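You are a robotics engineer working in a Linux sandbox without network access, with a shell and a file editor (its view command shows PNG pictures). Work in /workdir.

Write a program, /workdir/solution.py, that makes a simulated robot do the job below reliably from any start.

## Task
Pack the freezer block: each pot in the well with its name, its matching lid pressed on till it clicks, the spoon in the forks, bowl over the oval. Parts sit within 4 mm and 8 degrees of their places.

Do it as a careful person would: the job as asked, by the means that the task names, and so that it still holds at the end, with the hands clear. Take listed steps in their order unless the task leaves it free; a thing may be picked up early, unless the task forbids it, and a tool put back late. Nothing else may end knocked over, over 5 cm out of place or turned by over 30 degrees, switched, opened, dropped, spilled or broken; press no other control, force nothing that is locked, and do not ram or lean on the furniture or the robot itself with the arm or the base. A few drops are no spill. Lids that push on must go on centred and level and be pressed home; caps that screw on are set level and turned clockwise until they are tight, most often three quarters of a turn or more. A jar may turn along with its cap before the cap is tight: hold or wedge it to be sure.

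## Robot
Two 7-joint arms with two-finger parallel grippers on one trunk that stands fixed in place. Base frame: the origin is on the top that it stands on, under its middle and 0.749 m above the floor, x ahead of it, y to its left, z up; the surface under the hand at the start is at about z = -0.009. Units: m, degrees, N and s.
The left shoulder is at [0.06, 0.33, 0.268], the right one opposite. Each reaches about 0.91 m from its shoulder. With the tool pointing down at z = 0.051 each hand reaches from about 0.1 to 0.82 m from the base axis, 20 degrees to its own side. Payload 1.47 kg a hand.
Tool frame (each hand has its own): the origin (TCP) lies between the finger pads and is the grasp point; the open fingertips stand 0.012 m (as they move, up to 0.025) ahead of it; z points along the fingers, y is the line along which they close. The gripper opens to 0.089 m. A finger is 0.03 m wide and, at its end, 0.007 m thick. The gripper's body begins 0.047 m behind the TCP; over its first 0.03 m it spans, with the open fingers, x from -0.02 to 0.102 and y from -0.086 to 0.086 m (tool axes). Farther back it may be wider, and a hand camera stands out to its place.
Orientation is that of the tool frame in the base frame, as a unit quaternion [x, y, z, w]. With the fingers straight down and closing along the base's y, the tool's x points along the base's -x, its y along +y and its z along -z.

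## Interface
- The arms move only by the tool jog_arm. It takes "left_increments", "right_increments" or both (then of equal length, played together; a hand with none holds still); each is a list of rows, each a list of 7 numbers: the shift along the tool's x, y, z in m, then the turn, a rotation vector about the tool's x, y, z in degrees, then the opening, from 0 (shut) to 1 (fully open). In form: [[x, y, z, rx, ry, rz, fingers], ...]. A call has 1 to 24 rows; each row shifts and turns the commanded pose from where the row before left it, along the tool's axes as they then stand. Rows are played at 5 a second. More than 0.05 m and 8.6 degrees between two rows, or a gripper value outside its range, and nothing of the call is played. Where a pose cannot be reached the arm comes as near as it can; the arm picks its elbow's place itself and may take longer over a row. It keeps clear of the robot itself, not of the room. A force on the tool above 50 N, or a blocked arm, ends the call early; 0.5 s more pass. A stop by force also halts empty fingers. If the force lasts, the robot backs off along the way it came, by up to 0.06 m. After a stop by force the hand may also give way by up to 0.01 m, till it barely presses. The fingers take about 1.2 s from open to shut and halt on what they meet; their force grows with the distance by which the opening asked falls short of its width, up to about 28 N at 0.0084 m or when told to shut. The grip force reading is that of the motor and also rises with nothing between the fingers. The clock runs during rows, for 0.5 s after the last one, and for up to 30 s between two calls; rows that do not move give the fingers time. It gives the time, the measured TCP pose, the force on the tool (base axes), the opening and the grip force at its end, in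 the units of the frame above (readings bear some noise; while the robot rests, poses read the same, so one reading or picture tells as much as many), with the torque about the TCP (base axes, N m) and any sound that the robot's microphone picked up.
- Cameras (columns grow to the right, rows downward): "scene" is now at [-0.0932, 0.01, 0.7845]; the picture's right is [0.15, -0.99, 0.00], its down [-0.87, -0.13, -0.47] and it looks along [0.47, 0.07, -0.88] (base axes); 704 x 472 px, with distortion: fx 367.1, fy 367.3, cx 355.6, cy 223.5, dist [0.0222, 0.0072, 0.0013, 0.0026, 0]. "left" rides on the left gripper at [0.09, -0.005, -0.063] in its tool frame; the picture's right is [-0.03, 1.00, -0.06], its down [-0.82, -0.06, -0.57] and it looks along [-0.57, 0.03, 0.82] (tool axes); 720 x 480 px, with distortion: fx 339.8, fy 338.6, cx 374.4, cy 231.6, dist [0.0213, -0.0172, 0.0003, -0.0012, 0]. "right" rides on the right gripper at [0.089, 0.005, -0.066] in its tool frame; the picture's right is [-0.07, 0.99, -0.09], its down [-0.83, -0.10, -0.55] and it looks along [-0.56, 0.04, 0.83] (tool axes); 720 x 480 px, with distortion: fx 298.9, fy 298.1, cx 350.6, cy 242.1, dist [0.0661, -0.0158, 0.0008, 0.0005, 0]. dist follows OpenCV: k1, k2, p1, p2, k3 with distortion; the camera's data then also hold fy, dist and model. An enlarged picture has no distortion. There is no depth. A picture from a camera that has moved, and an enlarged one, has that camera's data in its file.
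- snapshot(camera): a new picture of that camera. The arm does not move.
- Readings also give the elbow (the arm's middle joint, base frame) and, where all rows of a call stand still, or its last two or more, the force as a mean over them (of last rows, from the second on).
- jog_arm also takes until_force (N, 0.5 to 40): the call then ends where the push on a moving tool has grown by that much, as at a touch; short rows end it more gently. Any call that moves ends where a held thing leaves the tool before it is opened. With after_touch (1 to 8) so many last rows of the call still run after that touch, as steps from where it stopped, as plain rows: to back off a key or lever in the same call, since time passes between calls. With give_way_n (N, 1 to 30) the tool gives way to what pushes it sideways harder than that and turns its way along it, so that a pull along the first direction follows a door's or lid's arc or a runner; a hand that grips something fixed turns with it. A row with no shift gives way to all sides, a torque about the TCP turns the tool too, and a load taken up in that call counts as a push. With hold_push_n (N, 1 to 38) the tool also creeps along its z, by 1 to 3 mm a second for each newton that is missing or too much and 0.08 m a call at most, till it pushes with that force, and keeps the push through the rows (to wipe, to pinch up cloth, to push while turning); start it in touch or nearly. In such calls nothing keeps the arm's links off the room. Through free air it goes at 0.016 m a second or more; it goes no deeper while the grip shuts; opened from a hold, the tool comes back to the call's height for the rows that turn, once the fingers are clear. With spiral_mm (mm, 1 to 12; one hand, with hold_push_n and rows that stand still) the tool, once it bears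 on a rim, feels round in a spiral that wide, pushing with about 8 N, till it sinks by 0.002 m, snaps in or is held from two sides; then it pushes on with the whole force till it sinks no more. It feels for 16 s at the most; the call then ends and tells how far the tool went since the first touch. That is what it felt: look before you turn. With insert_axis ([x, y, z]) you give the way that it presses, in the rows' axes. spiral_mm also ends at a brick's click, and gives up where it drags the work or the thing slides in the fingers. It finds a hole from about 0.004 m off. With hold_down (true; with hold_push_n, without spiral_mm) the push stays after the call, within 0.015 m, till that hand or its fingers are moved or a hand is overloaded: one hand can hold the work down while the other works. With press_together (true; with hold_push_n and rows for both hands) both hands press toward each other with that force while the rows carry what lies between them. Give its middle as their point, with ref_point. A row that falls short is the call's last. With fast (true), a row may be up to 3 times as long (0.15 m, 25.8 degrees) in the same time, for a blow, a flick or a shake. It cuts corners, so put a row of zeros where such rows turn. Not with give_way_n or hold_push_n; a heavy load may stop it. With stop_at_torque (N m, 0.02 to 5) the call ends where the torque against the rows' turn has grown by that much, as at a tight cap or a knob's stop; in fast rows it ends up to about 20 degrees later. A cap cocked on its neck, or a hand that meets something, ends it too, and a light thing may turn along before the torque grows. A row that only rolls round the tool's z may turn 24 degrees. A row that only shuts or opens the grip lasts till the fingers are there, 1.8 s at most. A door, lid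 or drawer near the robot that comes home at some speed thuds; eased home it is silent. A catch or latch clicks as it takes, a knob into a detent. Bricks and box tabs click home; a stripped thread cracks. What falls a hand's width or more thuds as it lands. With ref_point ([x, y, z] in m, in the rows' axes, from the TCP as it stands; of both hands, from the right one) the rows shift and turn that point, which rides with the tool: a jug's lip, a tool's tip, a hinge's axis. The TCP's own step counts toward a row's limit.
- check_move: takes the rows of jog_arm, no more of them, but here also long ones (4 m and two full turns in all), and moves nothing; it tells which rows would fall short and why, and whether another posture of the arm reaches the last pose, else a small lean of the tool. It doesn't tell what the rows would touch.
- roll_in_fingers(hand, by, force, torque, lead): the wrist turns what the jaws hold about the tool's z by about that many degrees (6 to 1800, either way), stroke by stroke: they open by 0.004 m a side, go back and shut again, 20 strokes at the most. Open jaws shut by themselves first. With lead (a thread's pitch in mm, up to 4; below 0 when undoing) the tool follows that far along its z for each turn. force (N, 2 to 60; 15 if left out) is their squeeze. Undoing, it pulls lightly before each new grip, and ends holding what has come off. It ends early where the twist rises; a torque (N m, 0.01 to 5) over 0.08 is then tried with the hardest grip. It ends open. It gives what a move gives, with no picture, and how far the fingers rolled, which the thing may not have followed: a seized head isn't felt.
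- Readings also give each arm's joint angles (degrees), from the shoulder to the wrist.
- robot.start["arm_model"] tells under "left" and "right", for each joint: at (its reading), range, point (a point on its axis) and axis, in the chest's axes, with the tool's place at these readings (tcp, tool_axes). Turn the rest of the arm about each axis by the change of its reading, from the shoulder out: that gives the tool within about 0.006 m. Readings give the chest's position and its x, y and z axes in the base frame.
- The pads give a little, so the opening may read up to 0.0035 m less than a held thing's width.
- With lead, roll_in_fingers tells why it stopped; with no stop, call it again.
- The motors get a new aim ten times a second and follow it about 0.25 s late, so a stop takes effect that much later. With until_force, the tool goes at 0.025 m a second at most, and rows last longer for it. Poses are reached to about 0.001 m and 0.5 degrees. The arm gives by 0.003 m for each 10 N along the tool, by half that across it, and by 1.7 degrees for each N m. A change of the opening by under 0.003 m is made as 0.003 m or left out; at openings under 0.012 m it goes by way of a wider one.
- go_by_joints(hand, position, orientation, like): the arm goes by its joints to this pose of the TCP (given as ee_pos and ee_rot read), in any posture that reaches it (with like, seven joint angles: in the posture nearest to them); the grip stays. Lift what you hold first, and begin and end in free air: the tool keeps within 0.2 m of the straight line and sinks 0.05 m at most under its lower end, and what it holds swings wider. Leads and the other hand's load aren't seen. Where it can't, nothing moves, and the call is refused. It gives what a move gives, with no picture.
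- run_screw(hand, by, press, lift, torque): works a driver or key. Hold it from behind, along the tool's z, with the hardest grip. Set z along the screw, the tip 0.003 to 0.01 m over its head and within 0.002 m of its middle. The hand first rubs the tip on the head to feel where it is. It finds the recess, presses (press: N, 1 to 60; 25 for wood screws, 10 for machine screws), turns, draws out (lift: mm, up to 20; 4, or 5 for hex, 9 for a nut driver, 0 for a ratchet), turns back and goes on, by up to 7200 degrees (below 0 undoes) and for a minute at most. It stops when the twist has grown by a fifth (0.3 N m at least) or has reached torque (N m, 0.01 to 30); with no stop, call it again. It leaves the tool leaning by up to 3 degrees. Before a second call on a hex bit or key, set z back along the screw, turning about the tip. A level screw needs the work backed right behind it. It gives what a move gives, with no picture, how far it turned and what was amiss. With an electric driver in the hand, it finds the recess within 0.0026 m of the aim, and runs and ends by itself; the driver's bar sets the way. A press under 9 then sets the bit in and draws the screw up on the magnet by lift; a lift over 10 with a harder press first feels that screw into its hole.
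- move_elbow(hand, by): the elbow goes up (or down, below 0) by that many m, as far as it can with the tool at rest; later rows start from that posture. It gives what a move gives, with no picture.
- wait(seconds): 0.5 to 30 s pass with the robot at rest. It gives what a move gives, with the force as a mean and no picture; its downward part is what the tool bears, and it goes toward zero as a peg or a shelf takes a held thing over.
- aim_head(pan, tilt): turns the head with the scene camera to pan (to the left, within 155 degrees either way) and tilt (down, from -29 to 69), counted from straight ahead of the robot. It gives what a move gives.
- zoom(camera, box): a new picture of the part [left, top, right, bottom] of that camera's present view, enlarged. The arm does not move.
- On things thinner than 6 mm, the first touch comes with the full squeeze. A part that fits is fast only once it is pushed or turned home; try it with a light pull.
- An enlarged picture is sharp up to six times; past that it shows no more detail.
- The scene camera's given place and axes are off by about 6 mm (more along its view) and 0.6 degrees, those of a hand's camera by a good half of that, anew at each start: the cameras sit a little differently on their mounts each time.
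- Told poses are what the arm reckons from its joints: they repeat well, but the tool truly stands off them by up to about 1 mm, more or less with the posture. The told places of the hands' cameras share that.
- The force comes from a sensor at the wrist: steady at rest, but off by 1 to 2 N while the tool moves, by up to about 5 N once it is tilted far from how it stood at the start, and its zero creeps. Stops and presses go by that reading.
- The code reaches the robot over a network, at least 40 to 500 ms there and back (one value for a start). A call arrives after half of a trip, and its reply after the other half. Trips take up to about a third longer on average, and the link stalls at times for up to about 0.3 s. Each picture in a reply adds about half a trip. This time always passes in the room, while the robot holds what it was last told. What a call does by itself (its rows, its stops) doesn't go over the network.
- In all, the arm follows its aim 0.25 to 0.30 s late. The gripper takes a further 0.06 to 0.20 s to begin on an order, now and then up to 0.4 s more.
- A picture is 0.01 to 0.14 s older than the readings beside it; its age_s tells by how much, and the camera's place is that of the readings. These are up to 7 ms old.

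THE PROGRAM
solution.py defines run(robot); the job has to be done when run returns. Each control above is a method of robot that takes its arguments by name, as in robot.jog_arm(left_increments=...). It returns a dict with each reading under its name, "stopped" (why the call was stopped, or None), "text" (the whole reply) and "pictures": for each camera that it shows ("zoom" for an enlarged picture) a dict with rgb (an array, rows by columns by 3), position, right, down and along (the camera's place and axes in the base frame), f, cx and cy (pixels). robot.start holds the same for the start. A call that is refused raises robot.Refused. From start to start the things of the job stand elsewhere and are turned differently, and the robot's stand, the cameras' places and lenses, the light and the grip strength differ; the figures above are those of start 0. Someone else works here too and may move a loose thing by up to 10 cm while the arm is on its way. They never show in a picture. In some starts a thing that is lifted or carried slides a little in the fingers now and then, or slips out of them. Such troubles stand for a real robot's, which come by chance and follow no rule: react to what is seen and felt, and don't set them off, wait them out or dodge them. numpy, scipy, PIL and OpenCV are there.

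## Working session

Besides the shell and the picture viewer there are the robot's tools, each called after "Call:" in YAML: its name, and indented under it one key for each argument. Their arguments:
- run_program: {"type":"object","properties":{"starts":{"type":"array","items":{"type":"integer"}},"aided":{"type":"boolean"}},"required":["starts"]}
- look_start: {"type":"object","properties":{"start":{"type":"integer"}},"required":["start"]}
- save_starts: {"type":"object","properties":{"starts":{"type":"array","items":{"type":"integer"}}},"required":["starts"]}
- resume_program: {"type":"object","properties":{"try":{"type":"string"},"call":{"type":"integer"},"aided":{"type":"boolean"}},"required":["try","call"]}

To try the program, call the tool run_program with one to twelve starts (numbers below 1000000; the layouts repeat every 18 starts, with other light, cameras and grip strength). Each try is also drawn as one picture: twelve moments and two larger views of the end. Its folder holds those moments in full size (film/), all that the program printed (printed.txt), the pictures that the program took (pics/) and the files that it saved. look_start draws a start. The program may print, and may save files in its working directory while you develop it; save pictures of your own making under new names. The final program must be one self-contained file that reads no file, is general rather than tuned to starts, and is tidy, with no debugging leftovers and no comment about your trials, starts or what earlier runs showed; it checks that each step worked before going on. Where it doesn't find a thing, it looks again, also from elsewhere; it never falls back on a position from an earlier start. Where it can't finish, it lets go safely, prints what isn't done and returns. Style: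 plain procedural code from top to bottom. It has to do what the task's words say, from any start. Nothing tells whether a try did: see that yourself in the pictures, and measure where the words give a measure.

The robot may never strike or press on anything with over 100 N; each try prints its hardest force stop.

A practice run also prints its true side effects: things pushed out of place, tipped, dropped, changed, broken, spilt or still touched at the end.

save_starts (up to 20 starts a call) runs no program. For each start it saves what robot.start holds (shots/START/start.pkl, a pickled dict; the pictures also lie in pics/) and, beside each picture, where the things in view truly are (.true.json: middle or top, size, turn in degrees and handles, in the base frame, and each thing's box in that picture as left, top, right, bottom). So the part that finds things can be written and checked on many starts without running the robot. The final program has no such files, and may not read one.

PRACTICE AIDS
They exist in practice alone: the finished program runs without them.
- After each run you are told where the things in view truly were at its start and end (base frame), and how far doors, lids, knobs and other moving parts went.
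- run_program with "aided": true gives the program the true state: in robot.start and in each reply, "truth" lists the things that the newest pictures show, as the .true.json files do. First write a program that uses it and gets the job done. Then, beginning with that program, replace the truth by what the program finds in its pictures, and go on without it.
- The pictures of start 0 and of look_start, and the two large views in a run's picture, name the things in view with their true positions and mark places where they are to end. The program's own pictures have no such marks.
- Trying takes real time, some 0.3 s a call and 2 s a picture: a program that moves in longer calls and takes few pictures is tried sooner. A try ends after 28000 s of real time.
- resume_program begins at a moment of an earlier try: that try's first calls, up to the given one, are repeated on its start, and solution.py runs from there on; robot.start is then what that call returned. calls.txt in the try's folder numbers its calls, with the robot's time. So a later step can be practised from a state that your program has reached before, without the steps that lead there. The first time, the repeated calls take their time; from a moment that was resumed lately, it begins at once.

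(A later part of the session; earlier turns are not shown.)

```bash
cd /workdir && wc -l p1.py p2.py p3.py dev.py && cat p1.py
```

```text
  678 p1.py
  408 p2.py
  317 p3.py
   78 dev.py
 1481 total
"""Pack the freezer block: pots into their wells, lids pressed on, the spoon into the forks.

Poses are 4 x 4 matrices in the base frame. A tool pose has a heading (where its camera side
points) and a lean about the closing axis. Part sizes are nominal and are multiplied by the scale
that is measured on the block. `w` holds the robot and all that is known about the scene.
"""
from itertools import product
from types import SimpleNamespace

import cv2
import numpy as np
from numpy.linalg import inv, norm
from scipy import ndimage
from scipy.optimize import least_squares, linear_sum_assignment
from scipy.sparse import coo_matrix
from scipy.sparse.csgraph import dijkstra
from scipy.spatial.transform import Rotation

MM = 0.001
SW,SK,LIN,CORE=1,.5,0,3


# ---------------------------------------------------------------------------------- geometry

def pose(point=(0, 0, 0), turn=(0, 0, 0)):
    matrix = np.eye(4)
    matrix[:3, :3] = cv2.Rodrigues(np.radians(np.array(turn, float)))[0]
    matrix[:3, 3] = point
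    return matrix


def tool_pose(point, heading, lean=0):
    return pose(point, (0, 0, heading)) @ pose(turn=(180, 0, 0)) @ pose(turn=(0, lean, 0))


def apply(matrix, points):
    return np.asarray(points) @ matrix[:3, :3].T + matrix[:3, 3]


def raised(matrix, by):
    return pose((0, 0, by)) @ matrix


def turn_between(first, second):
    return Rotation.from_matrix(first[:3, :3].T @ second[:3, :3]).as_rotvec(degrees=True)


def gap_between(first, second):
    return norm(first[:3, 3] - second[:3, 3])


def tilt_of(matrix):
    return np.degrees(np.arccos(np.clip(matrix[2, 2], -1, 1)))


def azimuth(vector):
    return np.degrees(np.arctan2(vector[1], vector[0]))


def direction(degrees):
    return np.stack([np.cos(np.radians(degrees)), np.sin(np.radians(degrees))], -1)


def unit(vector):
    return vector / (norm(vector) + 1e-12)


def angle_about(axis, first, second):
    return azimuth((first @ second, np.linalg.det([axis, first, second])))


def wrap(degrees):
    return (degrees + 180) % 360 - 180


def lathe(*profile):
    """Points of a round piece from (radius, height) pairs in mm."""
    circle = direction(np.arange(0, 360, 10))
    return np.vstack([np.c_[circle * r, np.full(len(circle), z)] for r, z in profile]) * MM


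def box(xs, ys, zs):
    """All points with these coordinates in mm."""
    return np.array(list(product(xs, ys, zs)), float) * MM


# ------------------------------------------------------------------- the parts and the robot

FOODS = {"orange": "carrot", "green": "pea", "purple": "beetroot",
         "yellow": "pumpkin", "red": "tomato", "brown": "lentil"}
# A colour is a complex number: its angle is the hue, its length the saturation.
COLOURS = {name: saturation * np.exp(1j * np.radians(hue)) for name, hue, saturation in (
    ("red", 4, 0.38), ("orange", 25, 0.36), ("brown", 22, 0.21), ("yellow", 46, 0.31),
    ("green", 115, 0.22), ("purple", -88, 0.17), ("pink", -13, 0.16), ("teal", 188, 0.2))}

# A part is a list of convex pieces about its middle, each with its paint.
SHAPES = {
    "pot": [(lathe((22, -23), (23, -22), (23, -4)), "colour"),
            (lathe((23.1, -4), (23.1, 11)), "label"),
            (lathe((23, 11), (24.9, 13.5), (24.9, 15.5), (22.4, 23)), "colour")],
    "lid": [(lathe((26, -6), (26, 4.5), (25.5, 5.6), (24.5, 6)), "colour")],
    "spoon": [(lathe((7, -6.5), (10.5, -3.5), (12, 1)) * (4 / 3, 1, 1) - (54 * MM, 0, 0), "colour"),
              (box((-39, -20), (-3.3, 3.3), (-3.5, 1.5)), "colour"),
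              (np.vstack([box((-20, 70), (-7, 7), (-5, 5)), box((-19, 69), (-5, 5), (-7, 7))]),
               "white")]}
GRIP_WIDTH = {"pot": 50 * MM, "lid": 52 * MM, "spoon": 14 * MM}
GRIP_POINT = {"pot": np.array([0, 0, 14.5 * MM]), "lid": np.zeros(3),
              "spoon": np.array([25 * MM, 0, 0])}
BOWL, LID_HALF = np.array([-54 * MM, 0, 0]), 6 * MM
# Tilts at which a part that is being turned over may be let go.
PART_TURNS = {"pot": (12, 25, 90), "lid": (20, 45, 85), "spoon": (30, 120)}
# Misfits up to which an outline is clearly, or just about, that of the part.
CLEAR_FIT, LOOSE_FIT = 0.25, 0.45

# The block's frame lies on its top, in the middle of the six wells.
WELLS = box((0, -80, 80), (-41, 41), (0,))
RING_MIDDLE, RING_EDGE = 27.7 * MM, 29.45 * MM
BLOCK_HEIGHT = 24 * MM
BLOCK_TOP = box((-120, 120), (-124, 82), (0,))
FORKS = [box((-10, 0), (-117, -93), (13,)), box((50, 60), (-117, -93), (13,)),
         box((-75, -72), (-114, -96), (13,)), box((72, 75), (-114, -96), (13,))]
CRADLE = np.array([0, -105, 0]) * MM
SEAT_HEIGHT = {"pot": 7 * MM, "lid": 30.2 * MM, "spoon": 7 * MM}
SEAT_DEPTH = {"pot": 16 * MM, "lid": 6 * MM, "spoon": 13 * MM}
SEAT_SLACK = {"pot": 3 * MM, "lid": 2.5 * MM, "spoon": 3 * MM}

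SHOULDERS = {"left": np.array([0.06, 0.33, 0.268]), "right": np.array([0.06, -0.33, 0.268])}
SIDE, OTHER = {"left": 1, "right": -1}, {"left": "right", "right": "left"}
UPPER_ARM, FOREARM, WRIST_OFFSET, WRIST = 0.2977, 0.3512, 0.076, np.array([0, 0, -0.247])
UPPER_ARM_CRANK, FOREARM_CRANK, ARM_RADIUS = 10.16, 12.75, 0.085
HEAD_POLE = np.linspace((-0.01, 0, 0.1), (-0.16, 0, 0.75), 12)
HAND_BODY = [box((20, 108), (-25, 25), (-47, -90)), box((-38, 38), (-55, 55), (-80, -130)),
             lathe((48, -150), (55, -247))]
# The foot, plate and pole of the head's stand, then the plate, column and plugs of each arm.
ROBOT_FEET = [lathe((56, 70)), box((-80, 78), (-30, 30), (115,)), box((-40, 15), (-18, 18), (300,))]
ROBOT_FEET += [points + shoulder * (1, 1, 0) for shoulder in SHOULDERS.values() for points in (
    box((-95, 78), (-66, 66), (5,)), lathe((65, 20)), lathe((52, 300)),
    box((-100, 0), (-35, 35), (70,)))]

FULL_WIDTH, PRESS_WIDTH, PLAY, SQUEEZE = 0.0887, 0.014, 0.012, 0.014
LEANS = (0, -10, 10, -20, 20, -27, 32, 45, 60, 70)
HOVER, CARRY_GAP, TALL, OVERHANG = 0.16, 0.014, 0.09, 0.03
ROWS = 24
MAP_CORNER, MAP_SIZE, CELL = np.array([-0.3, -0.9]), (620, 900), 2 * MM
EDGE_BINS = np.linspace(0, 1.2, 121)


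def tip_length(width):
    """How far the fingertips stand ahead of the TCP; the fingers swing on 55 mm links."""
    return np.sqrt(0.055 ** 2 - (width / 2 - 0.0092) ** 2) - 0.0298


def gripper_pieces(width):
    """Convex pieces of the fingers, the knuckles and the palm, in the tool's frame."""
    inner, tip = width / 2 / MM, tip_length(width) / MM
    finger = [np.vstack([box((-16, 16), (inner, inner + 7), (tip, tip - 42)),
                         box((-9, 9), (inner + 12.5,), (tip - 7, tip - 42))]),
              np.vstack([box((-12, 12), (inner, inner + 13), (tip - 40,)),
                         box((-12, 12), (inner * 0.6, inner * 0.75 + 50), (tip - 66, tip - 76))])]
    palm = box((-20, 20), (-48, 48), (-47, -77))
    return finger + [piece * (1, -1, 1) for piece in finger] + [palm]


def map_points(height):
    """The middles of the cells of a map of the table, at this height."""
    flat = np.moveaxis(np.indices(MAP_SIZE), 0, -1) * CELL + MAP_CORNER
    return np.dstack([flat, np.full(MAP_SIZE, height)])


def cells_of(points):
    cells = np.rint((points[:, :2] - MAP_CORNER) / CELL).astype(int)
    return tuple(np.clip(cells, 0, np.subtract(MAP_SIZE, 1)).T)


def pieces_of(w, thing, place=None):
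    place = thing.pose if place is None else place
    return [apply(place, points * w.scale) for points, _ in SHAPES[thing.kind]]


def seat_of(w, thing):
    """The pose in which the thing is to end."""
    point = CRADLE if thing.kind == "spoon" else w.wells[thing.colour]
    return w.block @ pose((point + (0, 0, SEAT_HEIGHT[thing.kind])) * w.scale)


def located(w):
    return [thing for thing in w.things if thing.pose is not None]


# ---------------------------------------------------------------------------------- pictures

def call(w, name, **arguments):
    reply = getattr(w.robot, name)(**arguments)
    if "left_ee_pos" in reply:
        w.reading = reply
    if any(sound in str(reply.get("heard")) for sound in ("snap", "click")):
        w.clicked = True
    return reply


def measured(w, hand):
    turn = Rotation.from_quat(w.reading[hand + "_ee_rot"]).as_rotvec(degrees=True)
    return pose(w.reading[hand + "_ee_pos"], turn)


def project(view, points):
    local = (np.asarray(points) - view.pose[:3, 3]) @ view.pose[:3, :3]
    return local[..., :2] / np.maximum(local[..., 2:], 0.01) * view.focal + view.centre


def back_project(view, pixels, height):
    """The points at this height that the pixels show."""
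    flat = (np.asarray(pixels) - view.centre) / view.focal
    rays = flat @ view.pose[:3, :2].T + view.pose[:3, 2]
    return view.pose[:3, 3] + rays * (height - view.pose[2, 3]) / np.minimum(rays[..., 2:], -0.01)


def sample(image, pixels, border=0):
    pixels = np.clip(pixels, -9, 9999).astype(np.float32)
    return cv2.remap(image, pixels, None, cv2.INTER_LINEAR, borderValue=border)


def fill(image, pixels, value=1.0):
    outline = cv2.convexHull(np.round(np.clip(pixels, -9999, 9999)).astype(np.int32))
    cv2.fillConvexPoly(image, outline, float(value))


def grown(image, radius):
    size = 2 * int(round(radius)) + 1
    return cv2.dilate(image, cv2.getStructuringElement(cv2.MORPH_ELLIPSE, (size, size)))


def silhouette(view, pieces, margin):
    """Where the pieces show in the picture, widened by the margin."""
    image = np.zeros(view.rgb.shape[:2], np.float32)
    spread = np.vstack([np.eye(3), -np.eye(3)]) * margin
    for points in pieces:
        fill(image, project(view, (points[:, None] + spread).reshape(-1, 3)))
    return image


def chroma_of(rgb):
    return rgb @ np.exp(2j * np.pi / 3 * np.arange(3)) / (rgb.sum(-1) + 20)


def median_colour(chroma):
    return np.median(chroma.real) + 1j * np.median(chroma.imag)


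def colour_cost(seen, name):
    ratio = seen / COLOURS[name] + 1e-6
    return (np.angle(ratio, deg=True) / 9) ** 2 + (np.log(abs(ratio)) / 0.25) ** 2


def make_view(w, camera, picture):
    """A white-balanced pinhole picture, with a mask of what the gripper hides."""
    axes = Rotation.from_matrix(np.array([picture[k] for k in ("right", "down", "along")]).T)
    told = pose(picture["position"], axes.as_rotvec(degrees=True))
    focal = np.array([picture["f"], picture.get("fy", picture["f"])])
    centre = np.array([picture["cx"], picture["cy"]]) - 0.5
    matrix = np.array([[focal[0], 0, centre[0]], [0, focal[1], centre[1]], [0, 0, 1]])
    distortion = np.array(picture.get("dist", np.zeros(5)), float)
    rgb = cv2.GaussianBlur(picture["rgb"].astype(np.float32), (0, 0), 0.7)
    some = rgb[::4, ::4].reshape(-1, 3)
    grey = some[(abs(chroma_of(some)) < 0.09) & (some.min(1) > 20) & (some.max(1) < 245)]
    if len(grey):
        rgb /= np.median(grey / grey.mean(1, keepdims=True), 0)
    view = SimpleNamespace(camera=camera, told=told, pose=told @ w.mount[camera], focal=focal,
                           centre=centre, rgb=cv2.undistort(rgb, matrix, distortion))
    view.hidden = np.float32(cv2.undistort(np.ones_like(rgb[..., 0]), matrix, distortion) < 0.99)
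    if camera in SHOULDERS:
        tool, pieces = measured(w, camera), gripper_pieces(w.reading[camera + "_width"])
        gripper = silhouette(view, [apply(tool, points) for points in pieces], 0.8 * MM)
        view.hidden = np.maximum(view.hidden, gripper)
    return view


def look(w, camera):
    return make_view(w, camera, call(w, "snapshot", camera=camera)["pictures"][camera])


def look_closer(w, view, point, radius):
    """An enlarged picture of what lies within the radius of a point."""
    size = np.array(view.rgb.shape[1::-1])
    share = 2 * radius * view.focal[1] / apply(inv(view.pose), point)[2] / size[1]
    half = size * np.clip(share, 1 / 6, 0.9) / 2
    middle = np.clip(project(view, point), half, size - half)
    corners = [int(value) for value in (*(middle - half), *(middle + half))]
    reply = call(w, "zoom", camera=view.camera, box=corners)
    return make_view(w, view.camera, reply["pictures"]["zoom"])


# ------------------------------------------------------------------------- finding the block

def search_block(view, near):
    """The pose and scale at which a white top with six coloured rings best fits the picture."""
    height = BLOCK_HEIGHT if near is None else near[2, 3]
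    yaws = np.arange(0, 360, 2) if near is None else azimuth(near[:, 0]) + np.arange(-6, 7, 2)
    rgb = sample(view.rgb * (1 - view.hidden[..., None]), project(view, map_points(height)))
    white = np.clip(rgb.mean(-1) / np.percentile(view.rgb, 97) / 0.6, 0, 1)
    colour = np.float32(np.clip(abs(chroma_of(rgb)) / 0.08, 0, 1))
    distance = norm(np.mgrid[-22:23, -22:23], axis=0) * CELL
    inside, ring, around = (band / band.sum() for band in (
        np.exp(-((distance - radius) / 0.003) ** 2) for radius in (0.016, RING_MIDDLE, 0.038)))
    rings = cv2.filter2D(colour, -1, ring - inside - around / 2) * cv2.filter2D(white, -1, around)
    peaks = np.argwhere(rings == ndimage.maximum_filter(rings, 15))
    peaks = peaks[np.argsort(-rings[tuple(peaks.T)])[:20]]
< truncated lines 330-424 >
...ightings])
    colours = np.concatenate([edges.colours for _, edges in sightings])
    seen = [median_colour(colours[wells == index]) for index in range(len(WELLS))]
    costs = np.nan_to_num([[colour_cost(colour, name) for colour in seen] for name in FOODS])
    w.wells = dict(zip(FOODS, WELLS[linear_sum_assignment(costs)[1]]))


# ------------------------------------------------------------------------- finding the parts

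def cut_patch(w, view, thing, place, margin, size):
    """A small square view of the thing: +1 where its colour shows and -1 on a white handle."""
    radius = norm(np.vstack(pieces_of(w, thing, np.eye(4))), axis=1).max() + margin
    ray = apply(inv(view.pose), place[:3, 3])
    turn = Rotation.align_vectors([ray], [(0, 0, 1)])[0].as_rotvec(degrees=True)
    patch = SimpleNamespace(pose=view.pose @ pose(turn=turn), centre=(size - 1) / 2,
                            focal=size / 2 * norm(ray) / radius)
    fine = (np.dstack(np.meshgrid(*[np.arange(3 * size)] * 2)) - 1) / 3
    rays = np.dstack([(fine - patch.centre) / patch.focal, np.ones(fine.shape[:2])])
    pixels = project(view, apply(patch.pose, rays))
    rgb = cv2.GaussianBlur(sample(view.rgb, pixels), (0, 0), 0.8)
    chroma, tint = chroma_of(rgb), thing.tint

    def alike(name):
        return abs(np.angle(COLOURS[name] / tint, deg=True)) < 16

    others = [points for other in located(w) for points in pieces_of(w, other) if other is not thing
              and (alike(other.colour) or gap_between(other.pose, view.pose) < norm(ray))]
    unknown = sample(np.maximum(view.hidden, silhouette(view, others, 1.5 * MM)), pixels, 1)
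    on_block = apply(inv(w.block), back_project(view, pixels, w.block[2, 3])) / w.scale
    for name in filter(alike, w.wells):
        unknown[abs(norm(on_block - w.wells[name], axis=-1) - RING_MIDDLE) < 4 * MM] = 1

    middle = norm(rays[..., :2], axis=-1) * norm(ray) < radius - margin
    own = middle & (unknown == 0) & (abs(chroma) > 0.09) & (abs(chroma - tint) < 0.04 + abs(tint) / 4)
    if own.any():
        tint = median_colour(chroma[own])
    ratio = chroma / tint
    target = (np.clip((ratio.real - 0.35) / 0.25, 0, 1) * np.clip((2.1 - ratio.real) / 0.3, 0, 1)
              * np.clip((0.095 - abs(ratio.imag * tint)) / 0.03, 0, 1))
    if LIN:
        light = (rgb / 255) ** LIN
        amount = (light @ np.exp(2j * np.pi / 3 * np.arange(3)) / tint).real
        core = 1 - grown(np.float32(target < 0.5), CORE)
        level = cv2.GaussianBlur(amount * core, (0, 0), 2.5) / (cv2.GaussianBlur(core, (0, 0), 2.5) + 1e-9)
        target = np.where(grown(core, 2 * CORE) > core, np.clip(amount / (level + 1e-9), 0, 1) * np.clip((0.095 - abs(ratio.imag * tint)) / 0.03, 0, 1), target)
    dark = np.zeros_like(target)
    if thing.kind == "spoon" and own.any():
        bright = rgb.min(-1)
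        ground = ndimage.grey_opening(np.where(unknown > 0, 255, bright), int(size * 0.05 / radius))
        block = apply(w.block, np.vstack([BLOCK_TOP, BLOCK_TOP - (0, 0, BLOCK_HEIGHT)]) * w.scale)
        dark = 1 - sample(silhouette(view, [block], 4 * MM), pixels)
        dark *= ground < 0.5 * np.median(rgb[own].max(-1))
        target -= np.clip((bright / (ground + 4) - 1.5) / 0.4, 0, 1) * (abs(chroma) < 0.07) * dark
    patch.target, patch.weight, patch.dark = (
        cv2.resize(np.float32(image), (size, size), interpolation=cv2.INTER_AREA).ravel()
        for image in (target, 1 - unknown, dark))
    patch.pixels = fine[1::3, 1::3].reshape(-1, 2)
    return patch


def render(w, patch, thing, place, softness, swell=0):
    """What the patch would show with the thing at this place."""
    pieces = pieces_of(w, thing, place)
    if norm((apply(inv(w.block), place[:3, 3]) - WELLS * w.scale)[:, :2], axis=1).min() < 0.015:
        pieces = [np.maximum(points, (-9, -9, w.block[2, 3] - 2 * MM)) for points in pieces]
    image = np.zeros(len(patch.pixels))
    paints = [{"colour": 1, "label": 0, "white": -patch.dark}[p] for _, p in SHAPES[thing.kind]]
    for index in np.argsort([-norm(points.mean(0) - patch.pose[:3, 3]) for points in pieces]):
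        corners = project(patch, pieces[index])
        corners = corners[cv2.convexHull(np.float32(corners), returnPoints=False).ravel()]
        normals = (np.roll(corners, -1, 0) - corners)[:, ::-1] * (1, -1)
        normals /= norm(normals, axis=1, keepdims=True) + 1e-12
        outside = (normals @ patch.pixels.T - (normals * corners).sum(1)[:, None]).max(0)
        image += (paints[index] - image) * np.clip(0.5 + (swell - outside) / softness, 0, 1)
    return image


def fit_pose(w, thing, views, place, freedoms, stiffness=0.02, fine=True):
    """Move the thing along the freedoms (rows: mm and degrees) until its outline fits the views.

    Blur swells or shrinks an outline with the ground behind it, so that is fitted too. Gives the
    pose and the misfit, which is the share of the thing's area that does not agree.
    """
    freedoms, change = np.asarray(freedoms, float), np.zeros(len(freedoms) + 1)

    def changed(x):
        twist = x[1:] @ freedoms
        return pose(place[:3, 3] + twist[:3] * MM, twist[3:]) @ pose(-place[:3, 3]) @ place

    def errors(x):
        images = [(render(w, patch, thing, changed(x), softness, SW*np.tanh(x[0] / 4)) - patch.target)
                  * patch.weight for patch in patches]
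        return np.concatenate(images + [SK * x[:1], stiffness * x[1:]])

    for margin, size, softness in ((0.018, 32, 2.5), (0.007, 64, 1.3))[:1 + fine]:
        size += size // 2 * (thing.kind == "spoon")
        patches = [cut_patch(w, view, thing, changed(change), margin, size) for view in views]
        change = least_squares(errors, change, x_scale=4, ftol=2e-4, max_nfev=20).x
    wrong = area = 0
    for patch in patches:
        image = render(w, patch, thing, changed(change), softness)
        near = grown(abs(image).reshape(size, size), size / 12).ravel()
        wrong += (abs(image - patch.target) * near) @ patch.weight
        area += abs(image) @ patch.weight
    return changed(change), (wrong + 5) / (area + 5)


SLIDING, ANY_WAY = np.eye(6)[[0, 1, 5]], np.diag([1, 1, 1, 3, 3, 3])


def fit_on_table(w, thing, view, pixel):
    """The upright pose on the table that best explains the coloured spot at this pixel."""
    heights = np.vstack(pieces_of(w, thing, np.eye(4)))[:, 2]
    middle = w.table - heights.min()
    point = (*back_project(view, pixel, middle + 0.7 * heights.max())[:2], middle)
    place = pose(point)
    if thing.kind == "spoon":
        patch = cut_patch(w, view, thing, place, 0.06, 80)
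        place = min((pose(point, (0, 0, yaw)) @ pose(-BOWL * w.scale) for yaw in range(0, 360, 5)),
                    key=lambda p: (render(w, patch, thing, p, 2) - patch.target) ** 2 @ patch.weight)
    return fit_pose(w, thing, [view], place, SLIDING)


def stray_colour(w, view, known):
    """A mask of the colour within the arms' reach that the known things don't account for."""
    chroma = chroma_of(view.rgb)
    mask = (abs(chroma) > 0.1) & (abs(np.angle(chroma / COLOURS["teal"], deg=True)) > 48)
    pieces = [points for thing in known for points in pieces_of(w, thing)]
    mask &= np.maximum(view.hidden, silhouette(view, pieces, 6 * MM)) == 0
    points = back_project(view, np.argwhere(mask)[:, ::-1], w.table)
    mask[mask] = np.min([norm((points - s)[:, :2], axis=1) for s in SHOULDERS.values()], 0) < 0.82
    return np.uint8(mask)


def take_spot(w, view, mask):
    """Take the thickest spot out of the mask and give its pixel; None if only slivers are left."""
    thickness = cv2.distanceTransform(np.pad(mask, 1), cv2.DIST_L2, 5)[1:-1, 1:-1]
    _, radius, _, pixel = cv2.minMaxLoc(thickness)
    depth = apply(inv(view.pose), back_project(view, pixel, w.table))[2]
    cv2.circle(mask, pixel, int(1.5 * radius + 1), 0, -1)
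    return np.array(pixel) if radius * depth / view.focal[0] > 6 * MM and radius > 1.9 else None


def sight_things(w, view, known):
    """Describe each stray coloured spot: its colour, and how well each kind of part fits it."""
    mask, sightings = stray_colour(w, view, known), []
    for _ in range(30):
        pixel = take_spot(w, view, mask)
        if pixel is None:
            break
        point = back_project(view, pixel, w.table + 0.02)
        core, around = (chroma_of(sample(view.rgb, project(view, point + lathe((r, 0)))[None]))
                        for r in (4, 60))
        tint = median_colour(core)
        if np.median(abs(around)) > 0.08 or min(colour_cost(tint, name) for name in COLOURS) > 16:
            continue
        close = look_closer(w, view, point, 0.15) if view.camera == "scene" else view
        seen = SimpleNamespace(tint=tint, fits={})
        for seen.kind in ("pot", "lid") + ("spoon",) * int(colour_cost(tint, "pink") < 16):
            seen.fits[seen.kind] = fit_on_table(w, seen, close, project(close, point))
        seen.kind = min(seen.fits, key=lambda kind: seen.fits[kind][1])
        seen.pose, seen.misfit = seen.fits[seen.kind]
        inside = chroma_of(close.rgb[silhouette(close, pieces_of(w, seen), 0) > close.hidden])
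        inside = inside[abs(inside - tint) < 0.6 * abs(tint)]
        if len(inside):
            seen.tint = median_colour(inside)
            mask[silhouette(view, pieces_of(w, seen), 6 * MM) > 0] = 0
            sightings.append(seen)
    return sightings


def shows(w, view, thing):
    """Whether the thing's colour is seen where the thing is believed to be."""
    chroma = chroma_of(view.rgb[silhouette(view, pieces_of(w, thing), 0) > view.hidden])
    return np.sum(abs(chroma - thing.tint) < 0.6 * abs(thing.tint)) > 0.12 * len(chroma)


def note_table_edges(w, view):
    """Count, for each outward direction and distance, the dark-to-light edge along that line."""
    grid = np.moveaxis(np.mgrid[-1.2:1.2:0.005, -1.2:1.2:0.005, 0:1][..., 0], 0, -1)
    pixels = project(view, grid + (0, 0, w.table))
    visible = grown(sample(view.hidden, pixels, 1), 6) == 0
    light = cv2.GaussianBlur(np.log(sample(view.rgb.mean(-1), pixels) + 5), (0, 0), 1.5)
    near = light[visible & (norm(grid - (0.25, 0, 0), axis=-1) < 0.3)]
    if len(near):
        slope, darkest = np.gradient(light), -grown(-light, 4)
        edge = visible & (norm(slope, axis=0) > 0.04) & (darkest < np.percentile(near, 30) + 0.6)
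        points, normals = grid[edge][:, :2], azimuth(slope)[edge]
        for angle, counts in enumerate(w.edge_counts):
            distances = points[abs(wrap(normals - angle)) < 10] @ direction(angle)
            counts += np.histogram(distances, EDGE_BINS)[0]


def place_walls(w):
    """Fit the table's four edges; a wall may stand at any but the one behind the robot."""
    on_table = [*SHOULDERS.values(), np.zeros(3)]
    on_table += [thing.pose[:3, 3] for thing in located(w) if not thing.tumbled]
    least = (direction(np.arange(360)) @ np.array(on_table)[:, :2].T).max(1, keepdims=True)
    counts = (w.edge_counts + 1) * (EDGE_BINS[:-1] > least + 0.03)
    first = counts.max(1).reshape(4, 90).sum(0).argmax()
    angles = sorted(range(first, 360, 90), key=lambda angle: abs(wrap(angle)))[:3]
    w.walls = direction(angles), EDGE_BINS[counts[angles].argmax(1)]


def overhang(w, points):
    """How far the points stand out past the edges at which there may be a wall."""
    normals, distances = w.walls
    return (points[..., :2] @ normals.T - distances).max(-1)


def note_bare_table(w, view):
    """Add to the map of where the table is known to go on, free of anything large."""
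    pixels = project(view, map_points(w.table))
    visible = sample(view.hidden, pixels, 1) == 0
    if not (visible & w.bare).any():
        return
    brightness = cv2.GaussianBlur(sample(view.rgb.max(-1), pixels), (0, 0), 3)
    level = np.percentile(brightness[visible & w.bare], 25)
    alike = np.uint8(visible & (brightness < 1.6 * level))
    regions = ndimage.label(grown(1 - grown(1 - alike, 8), 8) | w.bare)[0]
    joined = np.uint8(np.isin(regions, np.unique(regions[w.bare])))
    w.bare = (grown(1 - grown(joined, 22), 22) == 0) & (overhang(w, map_points(0)) < 0)


def survey(w, views):
    """Go through the views until each missing part is matched with a stray coloured spot.

    A part that has left its place and is clearly seen elsewhere is given its new place too.
    """
    sightings, matches, wanted = [], [], None
    for view in views:
        if wanted is None:
            wanted = [thing for thing in w.things if thing is not w.held
                      and (thing.pose is None or not shows(w, view, thing))]
        clear = [seen for seen in sightings if seen.misfit < CLEAR_FIT]
        fresh = sight_things(w, view, located(w) + w.clutter + clear)
        ranked, sightings = sorted(sightings + fresh, key=lambda seen: seen.misfit), []
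        for seen in ranked:
            if all(gap_between(seen.pose, other.pose) > 0.04 for other in sightings):
                sightings.append(seen)
        costs = np.full((len(wanted), len(sightings)), 40.0)
        for (row, thing), (column, seen) in product(enumerate(wanted), enumerate(sightings)):
            misfit = seen.fits.get(thing.kind, (None, np.inf))[1]
            if misfit < (np.inf if thing.pose is None else CLEAR_FIT):
                costs[row, column] = min(40, colour_cost(seen.tint, thing.colour)
                                         + 30 * np.tanh(2 * misfit) + 15 * (thing.pose is not None))
        matches = [(wanted[row], sightings[column]) for row, column
                   in zip(*linear_sum_assignment(costs)) if costs[row, column] < 40]
        settled = [thing for thing, seen in matches if thing.pose is None
                   and (thing.tumbled or seen.fits[thing.kind][1] < CLEAR_FIT)]
        if len(settled) + len(located(w)) == len(w.things):
            break
    for thing, seen in matches:
        thing.pose, misfit = seen.fits[thing.kind]
        thing.tumbled, thing.packed = thing.tumbled or misfit > CLEAR_FIT, False
        thing.tint = thing.tint if thing.tumbled else seen.tint
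    if len(located(w)) == len(w.things):
        w.clutter += [seen for seen in sightings if seen.misfit > LOOSE_FIT
                      and overhang(w, seen.pose[:3, 3]) > -0.2 and not w.bare[cells_of(seen.pose[None, :3, 3])]]
    place_walls(w)


def follow_block(w, view):
    """Update the block's pose, and with it that of the packed parts; False if it is not seen."""
    found = refine_block(w, view, w.block, w.scale, (4, 2, 1.5))
    if found is None:
        found = spot_block(w, view)
        found = found and refine_block(w, view, found[0], w.scale, (3, 2, 1.5))
    if found is None or abs(found[0][2, 3] - w.block[2, 3]) > 0.01:
        return False
    block = found[0]
    block[:3, 3] = back_project(view, project(view, block[:3, 3]), w.block[2, 3])
    for thing in located(w):
        if thing.packed:
            thing.pose = block @ inv(w.block) @ thing.pose
    w.block = block
    return True
```

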